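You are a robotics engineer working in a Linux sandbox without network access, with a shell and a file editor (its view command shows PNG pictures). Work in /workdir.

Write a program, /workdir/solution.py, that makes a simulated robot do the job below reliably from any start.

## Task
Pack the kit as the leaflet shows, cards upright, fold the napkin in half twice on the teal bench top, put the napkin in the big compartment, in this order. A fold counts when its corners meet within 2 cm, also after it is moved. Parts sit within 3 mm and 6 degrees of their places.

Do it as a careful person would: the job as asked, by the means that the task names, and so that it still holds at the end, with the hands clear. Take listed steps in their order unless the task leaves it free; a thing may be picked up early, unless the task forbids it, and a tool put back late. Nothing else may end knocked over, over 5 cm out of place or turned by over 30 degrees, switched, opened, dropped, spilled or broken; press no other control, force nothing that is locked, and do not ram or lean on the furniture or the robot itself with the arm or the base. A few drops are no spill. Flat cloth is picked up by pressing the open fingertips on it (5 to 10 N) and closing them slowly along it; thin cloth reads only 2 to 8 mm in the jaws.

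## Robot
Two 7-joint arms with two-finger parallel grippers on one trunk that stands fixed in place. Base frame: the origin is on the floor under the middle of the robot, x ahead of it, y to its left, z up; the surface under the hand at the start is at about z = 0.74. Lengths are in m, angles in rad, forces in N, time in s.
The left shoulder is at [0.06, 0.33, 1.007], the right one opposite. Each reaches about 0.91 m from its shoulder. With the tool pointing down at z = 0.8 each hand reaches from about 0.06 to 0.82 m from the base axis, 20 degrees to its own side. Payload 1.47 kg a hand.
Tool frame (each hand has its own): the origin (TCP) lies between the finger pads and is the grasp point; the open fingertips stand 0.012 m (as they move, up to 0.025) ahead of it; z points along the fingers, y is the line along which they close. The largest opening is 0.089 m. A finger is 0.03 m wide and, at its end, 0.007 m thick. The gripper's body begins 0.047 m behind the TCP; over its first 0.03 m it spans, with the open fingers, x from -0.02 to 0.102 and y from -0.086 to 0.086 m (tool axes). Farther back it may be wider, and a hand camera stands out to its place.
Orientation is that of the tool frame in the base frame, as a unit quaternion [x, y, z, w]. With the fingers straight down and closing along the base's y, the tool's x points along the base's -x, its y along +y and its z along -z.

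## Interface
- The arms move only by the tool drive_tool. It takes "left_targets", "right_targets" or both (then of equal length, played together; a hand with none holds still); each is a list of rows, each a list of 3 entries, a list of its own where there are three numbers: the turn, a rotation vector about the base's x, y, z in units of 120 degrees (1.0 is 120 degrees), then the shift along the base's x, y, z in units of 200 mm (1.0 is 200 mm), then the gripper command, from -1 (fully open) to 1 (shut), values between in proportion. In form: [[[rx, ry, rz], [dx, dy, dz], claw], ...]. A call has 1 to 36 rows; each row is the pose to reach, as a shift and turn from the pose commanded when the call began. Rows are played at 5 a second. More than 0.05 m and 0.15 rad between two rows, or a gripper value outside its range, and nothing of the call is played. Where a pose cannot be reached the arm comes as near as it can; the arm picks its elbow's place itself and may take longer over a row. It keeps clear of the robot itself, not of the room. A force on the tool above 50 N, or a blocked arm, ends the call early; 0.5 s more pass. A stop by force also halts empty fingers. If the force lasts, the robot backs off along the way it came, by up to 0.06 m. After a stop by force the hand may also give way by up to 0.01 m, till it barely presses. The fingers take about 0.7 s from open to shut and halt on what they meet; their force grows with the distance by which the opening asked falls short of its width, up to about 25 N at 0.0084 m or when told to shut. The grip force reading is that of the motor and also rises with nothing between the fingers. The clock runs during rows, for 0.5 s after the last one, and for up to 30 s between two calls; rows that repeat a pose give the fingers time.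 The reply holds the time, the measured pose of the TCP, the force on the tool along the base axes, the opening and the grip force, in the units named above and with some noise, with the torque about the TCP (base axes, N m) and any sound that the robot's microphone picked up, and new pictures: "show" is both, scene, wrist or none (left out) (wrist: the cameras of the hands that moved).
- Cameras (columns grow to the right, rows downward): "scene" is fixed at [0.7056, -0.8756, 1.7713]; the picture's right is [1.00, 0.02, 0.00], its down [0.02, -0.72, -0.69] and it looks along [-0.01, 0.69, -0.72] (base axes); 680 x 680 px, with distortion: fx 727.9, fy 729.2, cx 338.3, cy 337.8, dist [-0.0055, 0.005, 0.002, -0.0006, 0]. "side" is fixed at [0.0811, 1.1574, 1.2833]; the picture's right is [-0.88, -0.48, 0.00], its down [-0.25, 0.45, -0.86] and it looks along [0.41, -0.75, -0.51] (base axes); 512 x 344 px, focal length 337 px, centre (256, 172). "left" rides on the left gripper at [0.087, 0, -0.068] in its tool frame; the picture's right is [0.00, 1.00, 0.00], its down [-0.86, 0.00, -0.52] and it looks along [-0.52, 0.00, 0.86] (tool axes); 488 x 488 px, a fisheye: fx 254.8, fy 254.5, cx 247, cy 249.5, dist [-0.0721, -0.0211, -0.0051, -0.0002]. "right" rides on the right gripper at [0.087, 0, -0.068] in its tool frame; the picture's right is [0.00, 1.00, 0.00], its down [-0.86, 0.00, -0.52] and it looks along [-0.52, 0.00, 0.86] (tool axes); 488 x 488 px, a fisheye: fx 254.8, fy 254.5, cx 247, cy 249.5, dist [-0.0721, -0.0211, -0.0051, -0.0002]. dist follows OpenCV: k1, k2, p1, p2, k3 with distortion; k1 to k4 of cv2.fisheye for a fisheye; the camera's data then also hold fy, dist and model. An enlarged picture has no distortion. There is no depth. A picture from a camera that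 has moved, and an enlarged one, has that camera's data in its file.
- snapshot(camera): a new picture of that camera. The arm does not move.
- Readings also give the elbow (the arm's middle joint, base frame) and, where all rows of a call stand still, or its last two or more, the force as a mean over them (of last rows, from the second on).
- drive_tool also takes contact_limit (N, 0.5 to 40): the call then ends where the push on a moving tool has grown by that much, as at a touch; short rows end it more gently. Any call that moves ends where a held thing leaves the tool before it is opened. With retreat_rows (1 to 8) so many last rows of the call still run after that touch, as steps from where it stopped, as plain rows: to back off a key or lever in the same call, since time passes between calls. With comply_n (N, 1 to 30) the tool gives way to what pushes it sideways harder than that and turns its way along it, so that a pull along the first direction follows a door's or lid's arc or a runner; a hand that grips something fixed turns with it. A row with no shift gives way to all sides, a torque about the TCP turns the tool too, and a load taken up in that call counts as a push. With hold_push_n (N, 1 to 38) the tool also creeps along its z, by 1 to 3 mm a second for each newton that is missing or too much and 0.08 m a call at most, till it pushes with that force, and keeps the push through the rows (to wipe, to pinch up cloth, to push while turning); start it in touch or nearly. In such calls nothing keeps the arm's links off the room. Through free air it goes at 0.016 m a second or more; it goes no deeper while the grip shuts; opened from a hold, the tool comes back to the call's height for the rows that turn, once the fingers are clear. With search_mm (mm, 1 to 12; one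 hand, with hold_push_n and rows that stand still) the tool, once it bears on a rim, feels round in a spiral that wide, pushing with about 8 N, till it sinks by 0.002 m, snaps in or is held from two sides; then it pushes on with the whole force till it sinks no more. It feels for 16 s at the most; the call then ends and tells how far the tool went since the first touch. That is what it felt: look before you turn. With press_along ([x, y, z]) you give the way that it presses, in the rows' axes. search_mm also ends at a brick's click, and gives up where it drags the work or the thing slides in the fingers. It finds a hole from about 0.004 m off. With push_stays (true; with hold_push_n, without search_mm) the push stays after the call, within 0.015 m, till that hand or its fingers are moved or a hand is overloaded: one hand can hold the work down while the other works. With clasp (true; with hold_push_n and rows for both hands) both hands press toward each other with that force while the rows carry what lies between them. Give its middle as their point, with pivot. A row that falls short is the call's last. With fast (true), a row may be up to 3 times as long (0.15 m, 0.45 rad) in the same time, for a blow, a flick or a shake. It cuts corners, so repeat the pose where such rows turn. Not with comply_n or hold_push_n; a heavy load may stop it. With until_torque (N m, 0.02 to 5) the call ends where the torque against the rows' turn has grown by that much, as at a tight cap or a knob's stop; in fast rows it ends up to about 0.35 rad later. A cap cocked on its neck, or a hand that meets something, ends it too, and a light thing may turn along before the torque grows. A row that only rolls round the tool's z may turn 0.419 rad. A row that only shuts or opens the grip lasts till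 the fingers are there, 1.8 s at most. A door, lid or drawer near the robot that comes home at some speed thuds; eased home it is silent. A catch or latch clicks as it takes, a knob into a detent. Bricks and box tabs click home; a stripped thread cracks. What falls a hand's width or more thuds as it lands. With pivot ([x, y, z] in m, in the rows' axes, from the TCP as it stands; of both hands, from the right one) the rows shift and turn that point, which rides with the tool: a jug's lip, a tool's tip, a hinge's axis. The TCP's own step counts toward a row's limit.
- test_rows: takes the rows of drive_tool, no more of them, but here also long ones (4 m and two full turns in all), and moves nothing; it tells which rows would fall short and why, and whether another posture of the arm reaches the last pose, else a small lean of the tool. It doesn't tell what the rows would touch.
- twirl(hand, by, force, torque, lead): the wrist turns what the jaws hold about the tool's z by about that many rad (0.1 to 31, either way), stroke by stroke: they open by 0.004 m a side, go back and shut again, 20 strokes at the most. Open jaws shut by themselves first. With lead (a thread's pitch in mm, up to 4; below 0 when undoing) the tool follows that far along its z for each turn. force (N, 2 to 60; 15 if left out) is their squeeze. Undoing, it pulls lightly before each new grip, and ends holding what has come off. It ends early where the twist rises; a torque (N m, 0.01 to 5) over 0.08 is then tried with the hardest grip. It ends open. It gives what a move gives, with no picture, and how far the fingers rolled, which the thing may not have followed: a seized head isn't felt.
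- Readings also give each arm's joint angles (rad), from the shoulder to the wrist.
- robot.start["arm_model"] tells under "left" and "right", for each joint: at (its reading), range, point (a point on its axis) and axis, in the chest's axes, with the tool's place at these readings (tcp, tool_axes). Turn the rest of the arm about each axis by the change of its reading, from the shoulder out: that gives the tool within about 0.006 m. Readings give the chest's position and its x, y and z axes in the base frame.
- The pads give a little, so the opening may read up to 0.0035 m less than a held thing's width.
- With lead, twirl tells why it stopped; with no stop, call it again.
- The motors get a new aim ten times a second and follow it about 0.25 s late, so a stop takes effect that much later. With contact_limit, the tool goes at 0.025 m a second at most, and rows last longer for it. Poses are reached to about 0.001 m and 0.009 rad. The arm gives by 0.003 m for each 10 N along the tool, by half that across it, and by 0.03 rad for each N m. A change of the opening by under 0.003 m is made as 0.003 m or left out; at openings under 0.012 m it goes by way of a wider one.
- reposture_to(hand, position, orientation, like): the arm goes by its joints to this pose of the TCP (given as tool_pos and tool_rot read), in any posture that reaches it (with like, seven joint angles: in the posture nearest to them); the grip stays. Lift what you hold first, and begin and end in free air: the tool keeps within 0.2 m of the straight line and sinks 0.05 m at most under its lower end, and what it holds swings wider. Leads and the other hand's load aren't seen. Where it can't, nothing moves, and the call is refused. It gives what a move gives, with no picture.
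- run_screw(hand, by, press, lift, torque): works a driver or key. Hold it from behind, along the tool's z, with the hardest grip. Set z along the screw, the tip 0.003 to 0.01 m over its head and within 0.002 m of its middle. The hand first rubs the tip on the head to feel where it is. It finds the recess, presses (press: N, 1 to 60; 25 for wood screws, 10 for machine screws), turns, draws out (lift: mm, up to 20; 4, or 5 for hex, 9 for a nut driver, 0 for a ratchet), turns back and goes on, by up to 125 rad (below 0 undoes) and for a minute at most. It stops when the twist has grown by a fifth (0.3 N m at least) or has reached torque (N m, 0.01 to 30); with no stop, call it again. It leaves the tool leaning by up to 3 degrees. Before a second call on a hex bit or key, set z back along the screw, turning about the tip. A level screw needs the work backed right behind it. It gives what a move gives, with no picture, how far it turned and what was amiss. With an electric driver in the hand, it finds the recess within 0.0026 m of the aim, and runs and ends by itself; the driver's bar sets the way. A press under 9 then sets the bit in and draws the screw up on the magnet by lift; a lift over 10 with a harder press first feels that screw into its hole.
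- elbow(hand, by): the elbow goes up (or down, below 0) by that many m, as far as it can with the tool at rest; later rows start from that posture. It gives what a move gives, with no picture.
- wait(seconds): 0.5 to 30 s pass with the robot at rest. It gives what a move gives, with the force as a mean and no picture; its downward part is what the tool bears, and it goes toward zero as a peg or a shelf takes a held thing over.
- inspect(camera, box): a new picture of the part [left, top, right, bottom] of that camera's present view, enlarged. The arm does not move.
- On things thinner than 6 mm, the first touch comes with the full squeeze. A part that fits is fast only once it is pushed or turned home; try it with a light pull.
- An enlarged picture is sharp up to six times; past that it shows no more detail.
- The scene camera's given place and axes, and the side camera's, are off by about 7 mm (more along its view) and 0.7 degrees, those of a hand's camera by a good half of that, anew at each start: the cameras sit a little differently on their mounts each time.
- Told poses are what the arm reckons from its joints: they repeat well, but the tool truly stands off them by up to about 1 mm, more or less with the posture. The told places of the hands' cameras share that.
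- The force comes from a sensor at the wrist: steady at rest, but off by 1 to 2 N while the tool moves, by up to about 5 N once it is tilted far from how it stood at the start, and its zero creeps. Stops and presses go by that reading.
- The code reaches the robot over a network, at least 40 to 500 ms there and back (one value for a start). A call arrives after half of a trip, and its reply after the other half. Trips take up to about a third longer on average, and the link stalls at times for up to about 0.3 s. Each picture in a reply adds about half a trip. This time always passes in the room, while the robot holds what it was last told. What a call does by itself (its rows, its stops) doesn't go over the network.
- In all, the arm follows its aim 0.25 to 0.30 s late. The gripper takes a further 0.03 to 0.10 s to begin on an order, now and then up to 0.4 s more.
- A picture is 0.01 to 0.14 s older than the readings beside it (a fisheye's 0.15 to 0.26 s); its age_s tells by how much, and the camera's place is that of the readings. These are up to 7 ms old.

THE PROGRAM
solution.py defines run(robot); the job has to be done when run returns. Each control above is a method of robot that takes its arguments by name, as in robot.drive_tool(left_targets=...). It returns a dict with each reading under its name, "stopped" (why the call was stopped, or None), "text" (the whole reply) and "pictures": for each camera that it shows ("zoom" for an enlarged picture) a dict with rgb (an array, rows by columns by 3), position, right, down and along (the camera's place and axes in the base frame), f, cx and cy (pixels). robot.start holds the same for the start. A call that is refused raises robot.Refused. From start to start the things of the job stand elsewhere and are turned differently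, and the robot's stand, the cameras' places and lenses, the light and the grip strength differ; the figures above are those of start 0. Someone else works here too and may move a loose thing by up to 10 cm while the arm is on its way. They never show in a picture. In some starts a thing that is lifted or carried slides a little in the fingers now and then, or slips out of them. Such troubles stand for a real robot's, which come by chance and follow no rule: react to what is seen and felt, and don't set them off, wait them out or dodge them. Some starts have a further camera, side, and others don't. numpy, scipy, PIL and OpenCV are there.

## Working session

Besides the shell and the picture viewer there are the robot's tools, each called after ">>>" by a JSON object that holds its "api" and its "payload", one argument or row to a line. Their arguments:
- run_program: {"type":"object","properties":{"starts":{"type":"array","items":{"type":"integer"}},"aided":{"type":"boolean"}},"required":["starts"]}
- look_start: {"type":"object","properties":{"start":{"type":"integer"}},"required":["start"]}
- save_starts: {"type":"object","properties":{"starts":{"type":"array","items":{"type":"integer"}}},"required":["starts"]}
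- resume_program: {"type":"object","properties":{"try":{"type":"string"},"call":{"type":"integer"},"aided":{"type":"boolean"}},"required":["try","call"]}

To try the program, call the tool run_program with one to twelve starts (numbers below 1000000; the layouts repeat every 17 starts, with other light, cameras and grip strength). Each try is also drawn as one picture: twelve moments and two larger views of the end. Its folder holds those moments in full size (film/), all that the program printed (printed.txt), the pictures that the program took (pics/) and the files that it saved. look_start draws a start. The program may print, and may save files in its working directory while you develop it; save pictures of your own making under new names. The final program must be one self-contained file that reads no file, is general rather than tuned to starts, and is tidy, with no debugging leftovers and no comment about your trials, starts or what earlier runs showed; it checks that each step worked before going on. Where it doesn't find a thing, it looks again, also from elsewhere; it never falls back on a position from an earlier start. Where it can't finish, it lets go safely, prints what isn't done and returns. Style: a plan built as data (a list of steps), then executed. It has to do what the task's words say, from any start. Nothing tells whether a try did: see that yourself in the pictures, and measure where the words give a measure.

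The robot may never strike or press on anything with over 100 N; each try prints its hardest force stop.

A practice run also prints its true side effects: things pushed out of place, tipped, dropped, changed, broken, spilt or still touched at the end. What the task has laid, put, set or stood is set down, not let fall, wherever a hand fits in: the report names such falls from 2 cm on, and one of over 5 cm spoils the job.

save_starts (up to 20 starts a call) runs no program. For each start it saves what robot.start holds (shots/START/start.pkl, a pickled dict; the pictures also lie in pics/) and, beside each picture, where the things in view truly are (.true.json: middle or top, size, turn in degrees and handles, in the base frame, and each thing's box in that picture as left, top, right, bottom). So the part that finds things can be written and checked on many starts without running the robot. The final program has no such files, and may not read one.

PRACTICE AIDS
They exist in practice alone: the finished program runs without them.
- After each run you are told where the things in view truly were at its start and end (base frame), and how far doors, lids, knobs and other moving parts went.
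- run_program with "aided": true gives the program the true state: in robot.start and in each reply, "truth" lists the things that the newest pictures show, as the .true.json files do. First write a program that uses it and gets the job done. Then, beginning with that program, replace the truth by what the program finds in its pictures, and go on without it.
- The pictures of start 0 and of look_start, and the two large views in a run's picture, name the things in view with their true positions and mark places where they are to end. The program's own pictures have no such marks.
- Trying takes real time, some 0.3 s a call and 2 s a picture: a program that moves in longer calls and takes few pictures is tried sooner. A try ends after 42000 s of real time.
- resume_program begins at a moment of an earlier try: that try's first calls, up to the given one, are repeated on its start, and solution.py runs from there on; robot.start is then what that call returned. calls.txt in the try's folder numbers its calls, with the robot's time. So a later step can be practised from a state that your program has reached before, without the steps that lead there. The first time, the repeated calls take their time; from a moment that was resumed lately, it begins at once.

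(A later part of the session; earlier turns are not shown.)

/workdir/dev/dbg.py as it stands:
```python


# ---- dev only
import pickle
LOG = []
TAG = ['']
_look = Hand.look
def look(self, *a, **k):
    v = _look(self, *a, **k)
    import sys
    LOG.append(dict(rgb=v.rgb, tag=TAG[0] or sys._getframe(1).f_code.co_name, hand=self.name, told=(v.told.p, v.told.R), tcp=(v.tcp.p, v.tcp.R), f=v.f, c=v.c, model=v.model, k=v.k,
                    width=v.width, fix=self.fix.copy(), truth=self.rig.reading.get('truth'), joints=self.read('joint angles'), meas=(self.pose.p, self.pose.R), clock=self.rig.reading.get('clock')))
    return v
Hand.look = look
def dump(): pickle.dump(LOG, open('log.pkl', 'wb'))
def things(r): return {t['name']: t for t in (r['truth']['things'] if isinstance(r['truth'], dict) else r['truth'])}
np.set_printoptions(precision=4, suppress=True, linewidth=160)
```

>>> {"api": "resume_program", "payload": {
  "try": "015_start0",
  "call": 46,
  "aided": true
}}

```text
start 0: the program ran to its end; ended at 188 s after 51 calls; force stops 0; side effects: none; picture: runs/020_start0/film.png
truly, at the start (base frame, m): gift box middle [0.646, 0.064, 0.758], turned -89.0 degrees; dill seed jar middle [0.852, -0.324, 0.773], turned 113.0 degrees; mustard seed jar middle [0.646, -0.213, 0.773], turned -30.0 degrees; chilli flake jar middle [0.744, -0.319, 0.773], turned -59.0 degrees; peppercorn jar middle [0.513, -0.295, 0.773], turned 111.0 degrees; garlic bulb middle [0.748, -0.182, 0.766], turned 120.0 degrees; salt pot middle [0.579, -0.267, 0.769], turned -10.0 degrees; vinegar bottle middle [0.74, -0.253, 0.793], turned 151.0 degrees; wooden tamper middle [0.379, -0.115, 0.785], turned -33.0 degrees; box divider middle [0.63, -0.123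, 0.767], turned 0.0 degrees; gift card middle [0.8, -0.122, 0.773], turned 0.0 degrees; kit price ticket middle [0.899, -0.119, 0.769], turned -76.0 degrees; napkin middle [0.617, 0.405, 0.742], its own corners [[0.417, 0.49, 0.741], [0.532, 0.207, 0.741], [0.819, 0.317, 0.741], [0.699, 0.609, 0.741]], 93% lying open; teal bench top top [0.663, 0.19, 0.74], turned -90.0 degrees; big compartment top [0.59, 0.063, 0.746], turned -89.0 degrees; cup tread middle [0.538, -0.71, 0.746], turned -90.0 degrees
truly, at the end (base frame, m): gift box middle [0.646, 0.064, 0.758], turned -89.0 degrees; dill seed jar middle [0.852, -0.324, 0.773], turned 113.0 degrees; mustard seed jar middle [0.646, -0.213, 0.773], turned -30.0 degrees; chilli flake jar middle [0.744, -0.319, 0.773], turned -59.0 degrees; peppercorn jar middle [0.513, -0.295, 0.773], turned 111.0 degrees; garlic bulb middle [0.748, -0.182, 0.766], turned 120.0 degrees; salt pot middle [0.579, -0.267, 0.769], turned -10.0 degrees; vinegar bottle middle [0.74, -0.253, 0.793], turned 151.0 degrees; wooden tamper middle [0.379, -0.115, 0.785], turned -33.0 degrees; box divider middle [0.63, -0.123, 0.767], turned 0.0 degrees; gift card middle [0.8, -0.122, 0.773], turned 0.0 degrees; kit price ticket middle [0.899, -0.119, 0.769], turned -76.0 degrees; napkin middle [0.425, 0.333, 0.742], its own corners [[0.549, 0.455, 0.741], [0.274, 0.35, 0.749], [0.263, 0.362, 0.743], [0.557, 0.445, 0.741]], 50% lying open; teal bench top top [0.663, 0.19, 0.74], turned -90.0 degrees; big compartment top [0.59, 0.063, 0.746], turned -89.0 degrees; cup tread middle [0.538, -0.71, 0.746], turned -90.0 degrees
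(0.022, 4, 7.5) in/out z [np.float64(8.8), np.float64(10.9)] None 0.0 6.5 0.0 0.0 [[560, 446, 742], [261, 343, 742], [257, 343, 741], [559, 442, 741]] 0.51
(0.022, 0, 7.5) in/out z [np.float64(9.8), np.float64(9.8)] None 0.004 7.4 0.0015 25.3 [[548, 453, 742], [268, 342, 744], [256, 348, 741], [555, 443, 741]] 0.5
(0.022, 8, 7.5) in/out z [np.float64(7.7), np.float64(11.9)] None 0.0 8.2 0.0 8.7 [[551, 455, 742], [269, 344, 744], [257, 350, 741], [558, 444, 741]] 0.5
(0.032, 3, 7.5) in/out z [np.float64(8.1), np.float64(10.2)] None 0.0032 14.8 0.0032 25.3 [[546, 455, 742], [276, 349, 753], [266, 363, 743], [553, 445, 741]] 0.49
(0.016, 5, 7.5) in/out z [np.float64(8.9), np.float64(11.0)] None 0.0 6.5 0.0 20.4 [[549, 455, 741], [274, 350, 749], [263, 362, 743], [557, 445, 741]] 0.5
```

```bash
cd /workdir; python3 dev/show.py - "[0,2,4,6,8,1,3,5,7,9]" 5 360
```

```text
(no output)
```

View /tmp/m1.png

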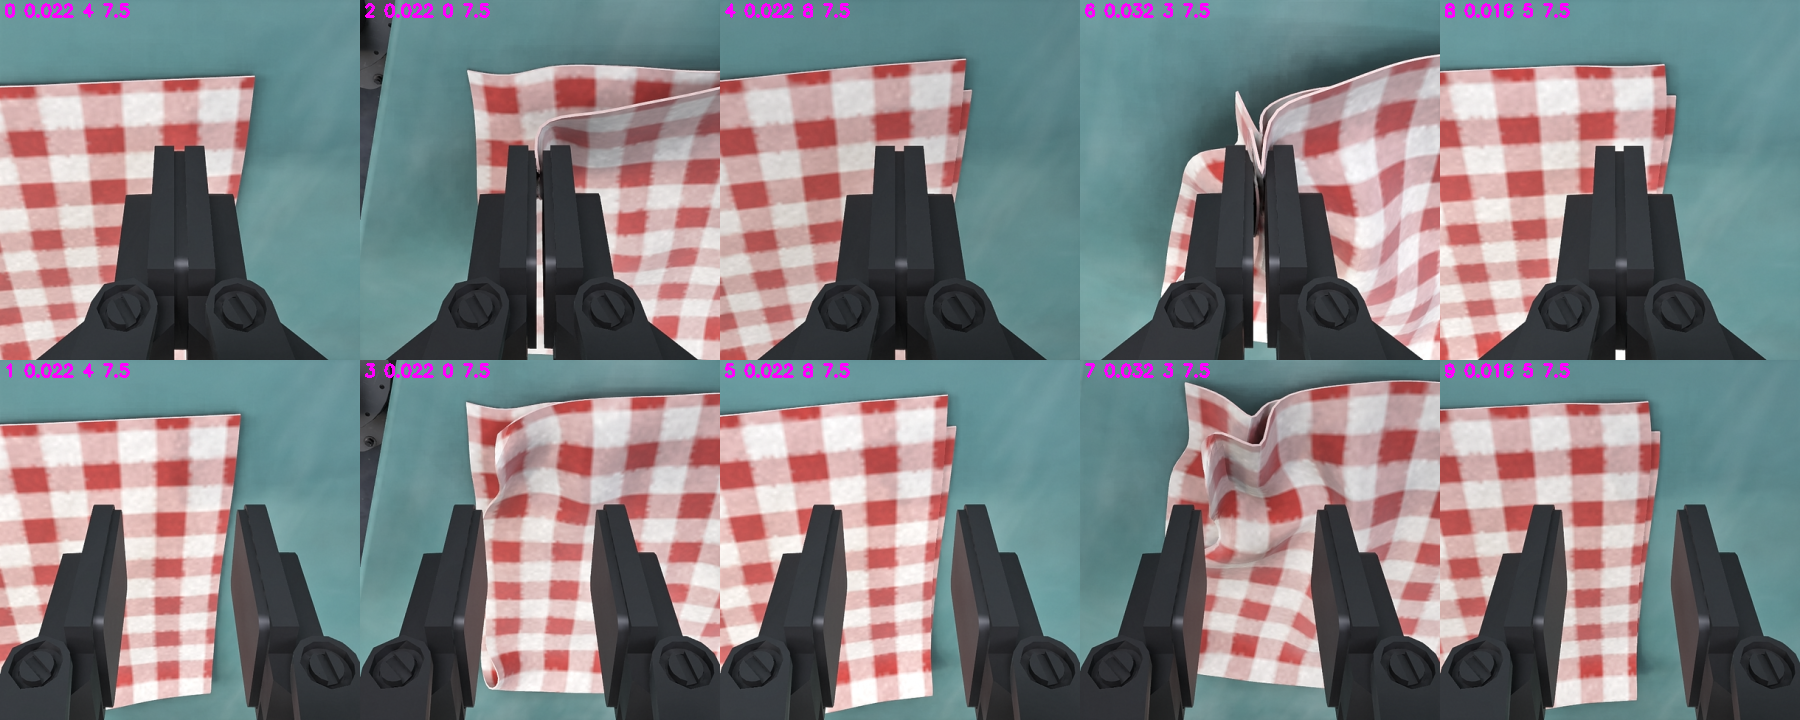

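```bash
cd /workdir && ls dev && cat b.sh && cat dev/p0_base.py dev/p1_hand.py
```

```text
dev/p7_napkin.py (Cloth, find_cloth) good; dev/p8_fold.py (drag + fold 1 work, run 015). Build: ./b.sh dev/cal.py dev/e6.py. Pinch must close ALONG a free edge. Fold 2 pinch (w40, 7.5N) took only the top layer (width .0026).
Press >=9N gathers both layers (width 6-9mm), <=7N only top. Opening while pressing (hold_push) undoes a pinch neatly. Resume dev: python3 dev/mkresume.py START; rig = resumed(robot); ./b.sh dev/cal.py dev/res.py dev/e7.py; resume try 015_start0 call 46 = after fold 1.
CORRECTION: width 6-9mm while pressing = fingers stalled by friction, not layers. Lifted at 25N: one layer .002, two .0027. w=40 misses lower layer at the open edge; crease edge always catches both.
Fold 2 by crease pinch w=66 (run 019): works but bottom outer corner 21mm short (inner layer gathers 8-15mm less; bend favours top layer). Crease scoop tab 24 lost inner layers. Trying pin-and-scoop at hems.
base.py
cal.py
core.py
dbg.py
e1.py
e2.py
e3.py
e4.py
e5.py
e6.py
e7.py
e_calib.py
fitgeo.py
fix006.pkl
lib.py
mkresume.py
nap.py
p0_base.py
p1_hand.py
p2_edges.py
p3_kit.py
p7_napkin.py
p8_fold.py
rect.py
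res.py
show.py
#!/bin/bash
# dev build: parts + debug hooks + experiment files
cd /workdir; cat dev/p[0-9]_*.py dev/dbg.py "$@" > solution.py; python3 -m py_compile solution.py
import cv2
import numpy as np
from scipy.spatial.transform import Rotation

HANDS = ('left', 'right')
BENCH = 0.74
MM = 0.001
UP = np.array([0.0, 0.0, 1.0])
EYE = np.array([0.087, 0.0, -0.068])      # the hand camera in the tool frame
GAZE = np.array([-0.516, 0.0, 0.857])     # its line of sight
OPEN = 0.0887
CRUISE = BENCH + 0.2                      # the TCP's least height on its way
rad = np.radians
norm = np.linalg.norm


class Trouble(Exception):
    """A step that cannot be finished."""


# ---------------------------------------------------------------- geometry

def turn(vector):
    return cv2.Rodrigues(np.array(vector, float))[0]


def turn_of(matrix):
    return Rotation.from_matrix(matrix).as_rotvec()


def wrap(angle, period=2 * np.pi):
    return (angle + period / 2) % period - period / 2


def heading(angle):
    return np.array([np.cos(angle), np.sin(angle), 0.0])


def bearing(vector):
    return np.arctan2(vector[1], vector[0])


def unit(vectors):
    return vectors / (norm(vectors, axis=-1, keepdims=True) + 1e-12)


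class Pose:
    """A place and an attitude; pose @ other chains two, pose(points) maps points."""

    def __init__(self, p=(0, 0, 0), R=np.eye(3)):
        self.p, self.R = np.array(p, float), np.array(R, float)

    def __matmul__(self, other):
        return Pose(self(other.p), self.R @ other.R)

    def __call__(self, points):
        return np.asarray(points, float) @ self.R.T + self.p

    def __add__(self, shift):
        return Pose(self.p + shift, self.R)

    def inv(self):
        return Pose(-self.p @ self.R, self.R.T)

    def nudged(self, x):
        """Shifted by x[:3] and turned by x[3:], both in its own axes."""
        return self @ Pose(x[:3], turn(x[3:6]))

    def at_height(self, z):
        return Pose([self.p[0], self.p[1], z], self.R)

    def toward(self, other, share):
        return Pose(self.p + share * (other.p - self.p), turn(share * turn_of(other.R @ self.R.T)) @ self.R)

    def gap(self, other):
        return norm(other.p - self.p), norm(turn_of(other.R @ self.R.T))

    @property
    def yaw(self):
        return bearing(self.R[:, 0])


def upright(p, yaw=0.0):
    return Pose(p, turn([0, 0, yaw]))


def tool(p, yaw, tilt=0.0):
    """A tool pose: the camera stands out toward yaw, and the fingers lean that way by tilt."""
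    return Pose(p, turn([0, 0, yaw]) @ turn([0, -tilt, 0]) @ np.diag([1.0, -1.0, -1.0]))


def viewpoint(target, yaw, tilt, distance):
    """The tool pose whose camera looks straight at the target."""
    R = tool(target, yaw, tilt).R
    return Pose(np.asarray(target) - R @ (GAZE * distance + EYE), R)


def overhead(target, yaw, height, tilt=0.17):
    """The tool pose whose camera stands straight over the target."""
    R = tool(target, yaw, tilt).R
    return Pose(np.asarray(target) + height * UP - R @ EYE, R)


def corners(low, high):
    return np.array([[x, y, z] for x in (low[0], high[0]) for y in (low[1], high[1]) for z in (low[2], high[2])])


# ---------------------------------------------------------------- cameras

class View:
    """A picture, its lens, and the poses of the camera and of the hand that took it."""

    def __init__(self, data, hand=None, tcp=None, width=OPEN):
        self.rgb = data['rgb']
        u, _, vt = np.linalg.svd(np.array([data['right'], data['down'], data['along']], float).T)
        self.told = self.eye = Pose(data['position'], u @ vt)
        self.f = np.array([data['f'], data.get('fy', data['f'])])
        self.c = np.array([data['cx'], data['cy']]) - 0.5
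        self.model, self.k = data.get('model'), data.get('dist')
        self.hand, self.tcp, self.width = hand, tcp, width

    def bend(self, angle):
        a2 = angle * angle
        return angle * (1 + a2 * (self.k[0] + a2 * (self.k[1] + a2 * (self.k[2] + a2 * self.k[3]))))

    def project(self, points, eye=None):
        eye = eye or self.eye
        local = (np.asarray(points, float) - eye.p) @ eye.R
        xy, z = local[..., :2], local[..., 2:]
        if self.model == 'fisheye':
            r = norm(xy, axis=-1, keepdims=True) + 1e-12
            return xy / r * self.bend(np.minimum(np.arctan2(r, z), 1.35)) * self.f + self.c
        return xy / np.maximum(z, 1e-4) * self.f + self.c

    def inside(self, pixels, margin=3):
        ok = (pixels.min(-1) > margin) & (pixels[..., 0] < self.rgb.shape[1] - 1 - margin)
        ok &= pixels[..., 1] < self.rgb.shape[0] - 1 - margin
        return ok & (norm(pixels - self.c, axis=-1) < 236 - margin) if self.model == 'fisheye' else ok


def sample(image, pixels):
    """The image's values at an array of pixel positions."""
    flat = np.clip(pixels, -9, 9000).reshape(-1, 2).astype(np.float32)
    count = len(flat)
    flat = np.concatenate([flat, np.zeros((-count % 1024 or 1024, 2), np.float32)]).reshape(-1, 1024, 2)
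    values = cv2.remap(image, flat, None, cv2.INTER_LINEAR)
    return values.reshape(-1, *image.shape[2:])[:count].reshape(*pixels.shape[:-1], *image.shape[2:])


# ---------------------------------------------------------------- arms

class Linkage:
    """The joints of one arm, to tell which poses it reaches and in which posture."""

    def __init__(self, model, chest):
        self.zero = np.array(model['at'])
        self.limits = np.array(model['range'])
        self.points = chest(model['point'])
        self.axes = unit(np.array(model['axis'])) @ chest.R.T
        self.tcp = chest @ Pose(model['tcp'], np.array(model['tool_axes']).T)
        self.shoulder = self.points[0]

    def forward(self, joints):
        """The tool's pose, and the points and axes of the joints."""
        R, p, points, axes = np.eye(3), np.zeros(3), [], []
        for point, axis, angle in zip(self.points, self.axes, joints - self.zero):
            points.append(R @ point + p)
            axes.append(R @ axis)
            R = R @ turn(axis * angle)
            p = points[-1] - R @ point
        return Pose(p, R) @ self.tcp, np.array(points), np.array(axes)

    def spare(self, pose):
        """How much reach is left at this pose, with the wrist on the shoulder's side."""
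        way = self.shoulder - pose([0, 0, -0.247])
        along = way @ pose.R[:, 2]
        return 0.649 - np.hypot(along, norm(way - along * pose.R[:, 2]) - 0.076)

    def azimuth(self, point):
        return bearing(np.asarray(point) - self.shoulder)

    def eased(self, pose, spare=0.015):
        """The pose, leaning about the fingertips away from the shoulder as far as the reach needs."""
        tips, leaning = pose([0, 0, 0.023]), pose
        axis = heading(self.azimuth(pose.p) - np.pi / 2)
        for angle in np.arange(0.01, 0.9, 0.01):
            if self.spare(leaning) >= spare:
                break
            leaning = Pose(tips, turn(angle * axis)) @ (pose + -tips)
        return leaning

    def swing(self, pose):
        """How far the hand is turned from pointing its camera away from the shoulder."""
        return wrap(pose.yaw - self.azimuth(pose.p))

    def posture(self, pose):
        """Joint angles for the pose with the elbow up and the wrist unflipped, or None."""
        start = self.azimuth(pose.p)
        joints = np.array([start * self.axes[0, 2], 0.2, 0, 1.6, 0, 1.2, -self.swing(pose)])
        weights = np.array([1, 1, 0.6, 1, 0.6, 1, 1.5])
        for step in range(70):
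            now, points, axes = self.forward(joints)
            error = np.concatenate([pose.p - now.p, 0.3 * turn_of(pose.R @ now.R.T)])
            if step > 35 and norm(error) < 1e-4:
                inside = (joints > self.limits[:, 0] + 0.12) & (joints < self.limits[:, 1] - 0.12)
                return joints if inside.all() else None
            J = np.vstack([np.cross(axes, now.p - points).T, 0.3 * axes.T]) * weights
            inverse = J.T @ np.linalg.inv(J @ J.T + 2e-4 * np.eye(6))
            wish = -0.3 * joints * [0, 0, 1, 0, 1, 0, 0] * (step < 35)
            change = weights * (inverse @ (error - J @ wish) + wish)
            joints = joints + change * min(1, 0.3 / (abs(change).max() + 1e-9))
        return None


def claw_for(width):
    return float(np.clip(1 - 2 * width / 0.0893, -1, 1))


def easing(count):
    shares = np.arange(1, count + 1) / count
    return shares - 0.2 * np.sin(2 * np.pi * shares) / (2 * np.pi)


def between(start, goals, pace, arm=0.2):
    """Poses from start through the goals, at most pace apart, easing in and out of each leg."""
    poses = []
    for goal in goals:
        length, angle = start.gap(goal)
        count = int(np.ceil(1.2 * max(length / pace, angle / min(0.14, pace / arm), 1e-6)))
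        poses += [start.toward(goal, share) for share in easing(count)]
        start = goal
    return poses


def row(start, pose, claw):
    return [(turn_of(pose.R @ start.R.T) / rad(120)).tolist(), ((pose.p - start.p) / 0.2).tolist(), float(claw)]


class Hand:
    """One arm with its gripper and camera."""

    def __init__(self, rig, name):
        start = rig.robot.start
        self.rig, self.robot, self.name = rig, rig.robot, name
        chest = Pose(start['chest position'], np.array(start['chest axes']).T)
        self.arm = Linkage(start['arm_model'][name], chest)
        self.side = 1 if name == 'left' else -1
        self.rest = tool([0.42, 0.45 * self.side, 1.06], 0.2 * self.side, 0.15)
        self.claw = -1.0
        self.lens = View(start['pictures'][name])
        self.mount = self.pose.inv() @ self.lens.told
        self.fix = np.zeros(6)

    def read(self, what):
        return np.array(self.rig.reading[f'{self.name}_{what}'])

    @property
    def pose(self):
        return Pose(self.read('tool_pos'), Rotation.from_quat(self.read('tool_rot')).as_matrix())

    @property
    def width(self):
        return float(self.read('gripper_width'))

    def play(self, poses, claws=None, **options):
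        return self.rig.play({self: poses}, {self: claws} if claws is not None else {}, **options)

    def move(self, *goals, pace=0.045, hold=0, **options):
        return self.play(between(self.pose, goals, pace) + [goals[-1]] * hold, **options)

    def route(self, goal, height=CRUISE):
        """Three stations to the goal: up clear of the bench, half way round, and over the goal."""
        first, last = (pose.at_height(max(pose.p[2], height)) for pose in (self.pose, goal))
        half = first.toward(last, 0.5)
        swings = self.arm.swing(first), self.arm.swing(last)
        if abs(swings[0] - swings[1]) > 2:
            half = tool(half.p, self.arm.azimuth(half.p) + np.mean(swings))
        return [self.arm.eased(pose) for pose in (first, half, last)]

    def go(self, goal, height=CRUISE, hold=0):
        return self.rig.go({self: goal}, height, hold)

    def grip(self, width):
        """Sets the opening; a width of 0 squeezes with the full force."""
        return self.rig.grip([self], width)

    def reposture(self, pose):
        joints = self.arm.posture(pose)
        if joints is None:
            return False
        try:
            self.rig.note(self.robot.reposture_to(
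                hand=self.name, position=pose.p.tolist(), like=joints.tolist(),
                orientation=Rotation.from_matrix(pose.R).as_quat().tolist()))
        except self.robot.Refused:
            return False
        return True

    def look(self, points=None, pad=5):
        """A new picture from this hand: the whole fisheye, or enlarged round the points."""
        if points is None:
            data = self.rig.note(self.robot.snapshot(camera=self.name))['pictures'][self.name]
        else:
            pixels = self.lens.project(points, (self.pose @ self.mount).nudged(self.fix))
            middle = np.clip((pixels.min(0) + pixels.max(0)) / 2, 60, 428)
            half = np.clip(np.ptp(pixels, axis=0).max() / 2 + pad, 30, 150)
            box = np.clip([middle - half, middle + half], 0, 488).ravel().astype(int).tolist()
            data = self.rig.note(self.robot.inspect(camera=self.name, box=box))['pictures']['zoom']
        view = View(data, self, None, self.width)
        view.tcp = view.told @ self.mount.inv()
        view.eye = view.told.nudged(self.fix)
        return view


class Rig:
    """The robot with its latest readings."""

    def __init__(self, robot):
        self.robot, self.reading = robot, dict(robot.start)
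        self.left, self.right = self.hands = [Hand(self, name) for name in HANDS]

    def note(self, reply):
        self.reading.update(reply)
        return reply

    def play(self, paths, claws, **options):
        """Drives each hand through its poses, one a row; tells why that ended early, if it did."""
        starts = {hand: hand.pose for hand in paths}
        steps = {hand: [(starts[hand], hand.claw)] for hand in paths}
        for k, poses in enumerate(zip(*paths.values())):
            gaps = np.array([steps[hand][-1][0].gap(pose) for hand, pose in zip(paths, poses)])
            count = int((gaps / [0.049, 0.147]).max()) + 1
            for hand, pose in zip(paths, poses):
                last, claw = steps[hand][-1][0], claws[hand][k] if hand in claws else hand.claw
                steps[hand] += [(last.toward(pose, (j + 1) / count), claw) for j in range(count)]
        for first in range(1, max(map(len, steps.values())), 36):
            rows = {}
            for hand in paths:
                part = steps[hand][first:first + 36]
                rows[hand.name + '_targets'] = [row(starts[hand], pose, claw) for pose, claw in part]
                starts[hand], hand.claw = part[-1]
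            reply = self.note(self.robot.drive_tool(**rows, **options))
            short = [str(value) for key, value in reply.items() if 'out of reach' in key]
            if reply['stopped'] or short:
                return reply['stopped'] or 'out of reach: ' + short[0]
        return None

    def move(self, goals, pace=0.045, hold=0, **options):
        """Moves the hands together, each through its own list of goals."""
        paths = {hand: [hand.pose] for hand in goals}
        for leg in zip(*goals.values()):
            count = max(len(between(paths[hand][-1], [goal], pace)) for hand, goal in zip(goals, leg))
            for hand, goal in zip(goals, leg):
                paths[hand] += [paths[hand][-1].toward(goal, share) for share in easing(count)]
        return self.play({hand: path[1:] + path[-1:] * hold for hand, path in paths.items()}, {}, **options)

    def go(self, goals, height=CRUISE, hold=0):
        """Takes the hands to their goals over the tops of things."""
        return self.move({hand: hand.route(goal, height) + [goal] for hand, goal in goals.items()}, hold=hold)

    def grip(self, hands, width, rows=2):
        return self.play({hand: [hand.pose] * rows for hand in hands}, {hand: [claw_for(width)] * rows for hand in hands})

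    def carry(self, grips, frames):
        """Takes the hands along with a moving frame, in which grips gives their poses."""
        return self.play({hand: [hand.arm.eased(frame @ grip) for frame in frames] for hand, grip in grips.items()}, {})
```

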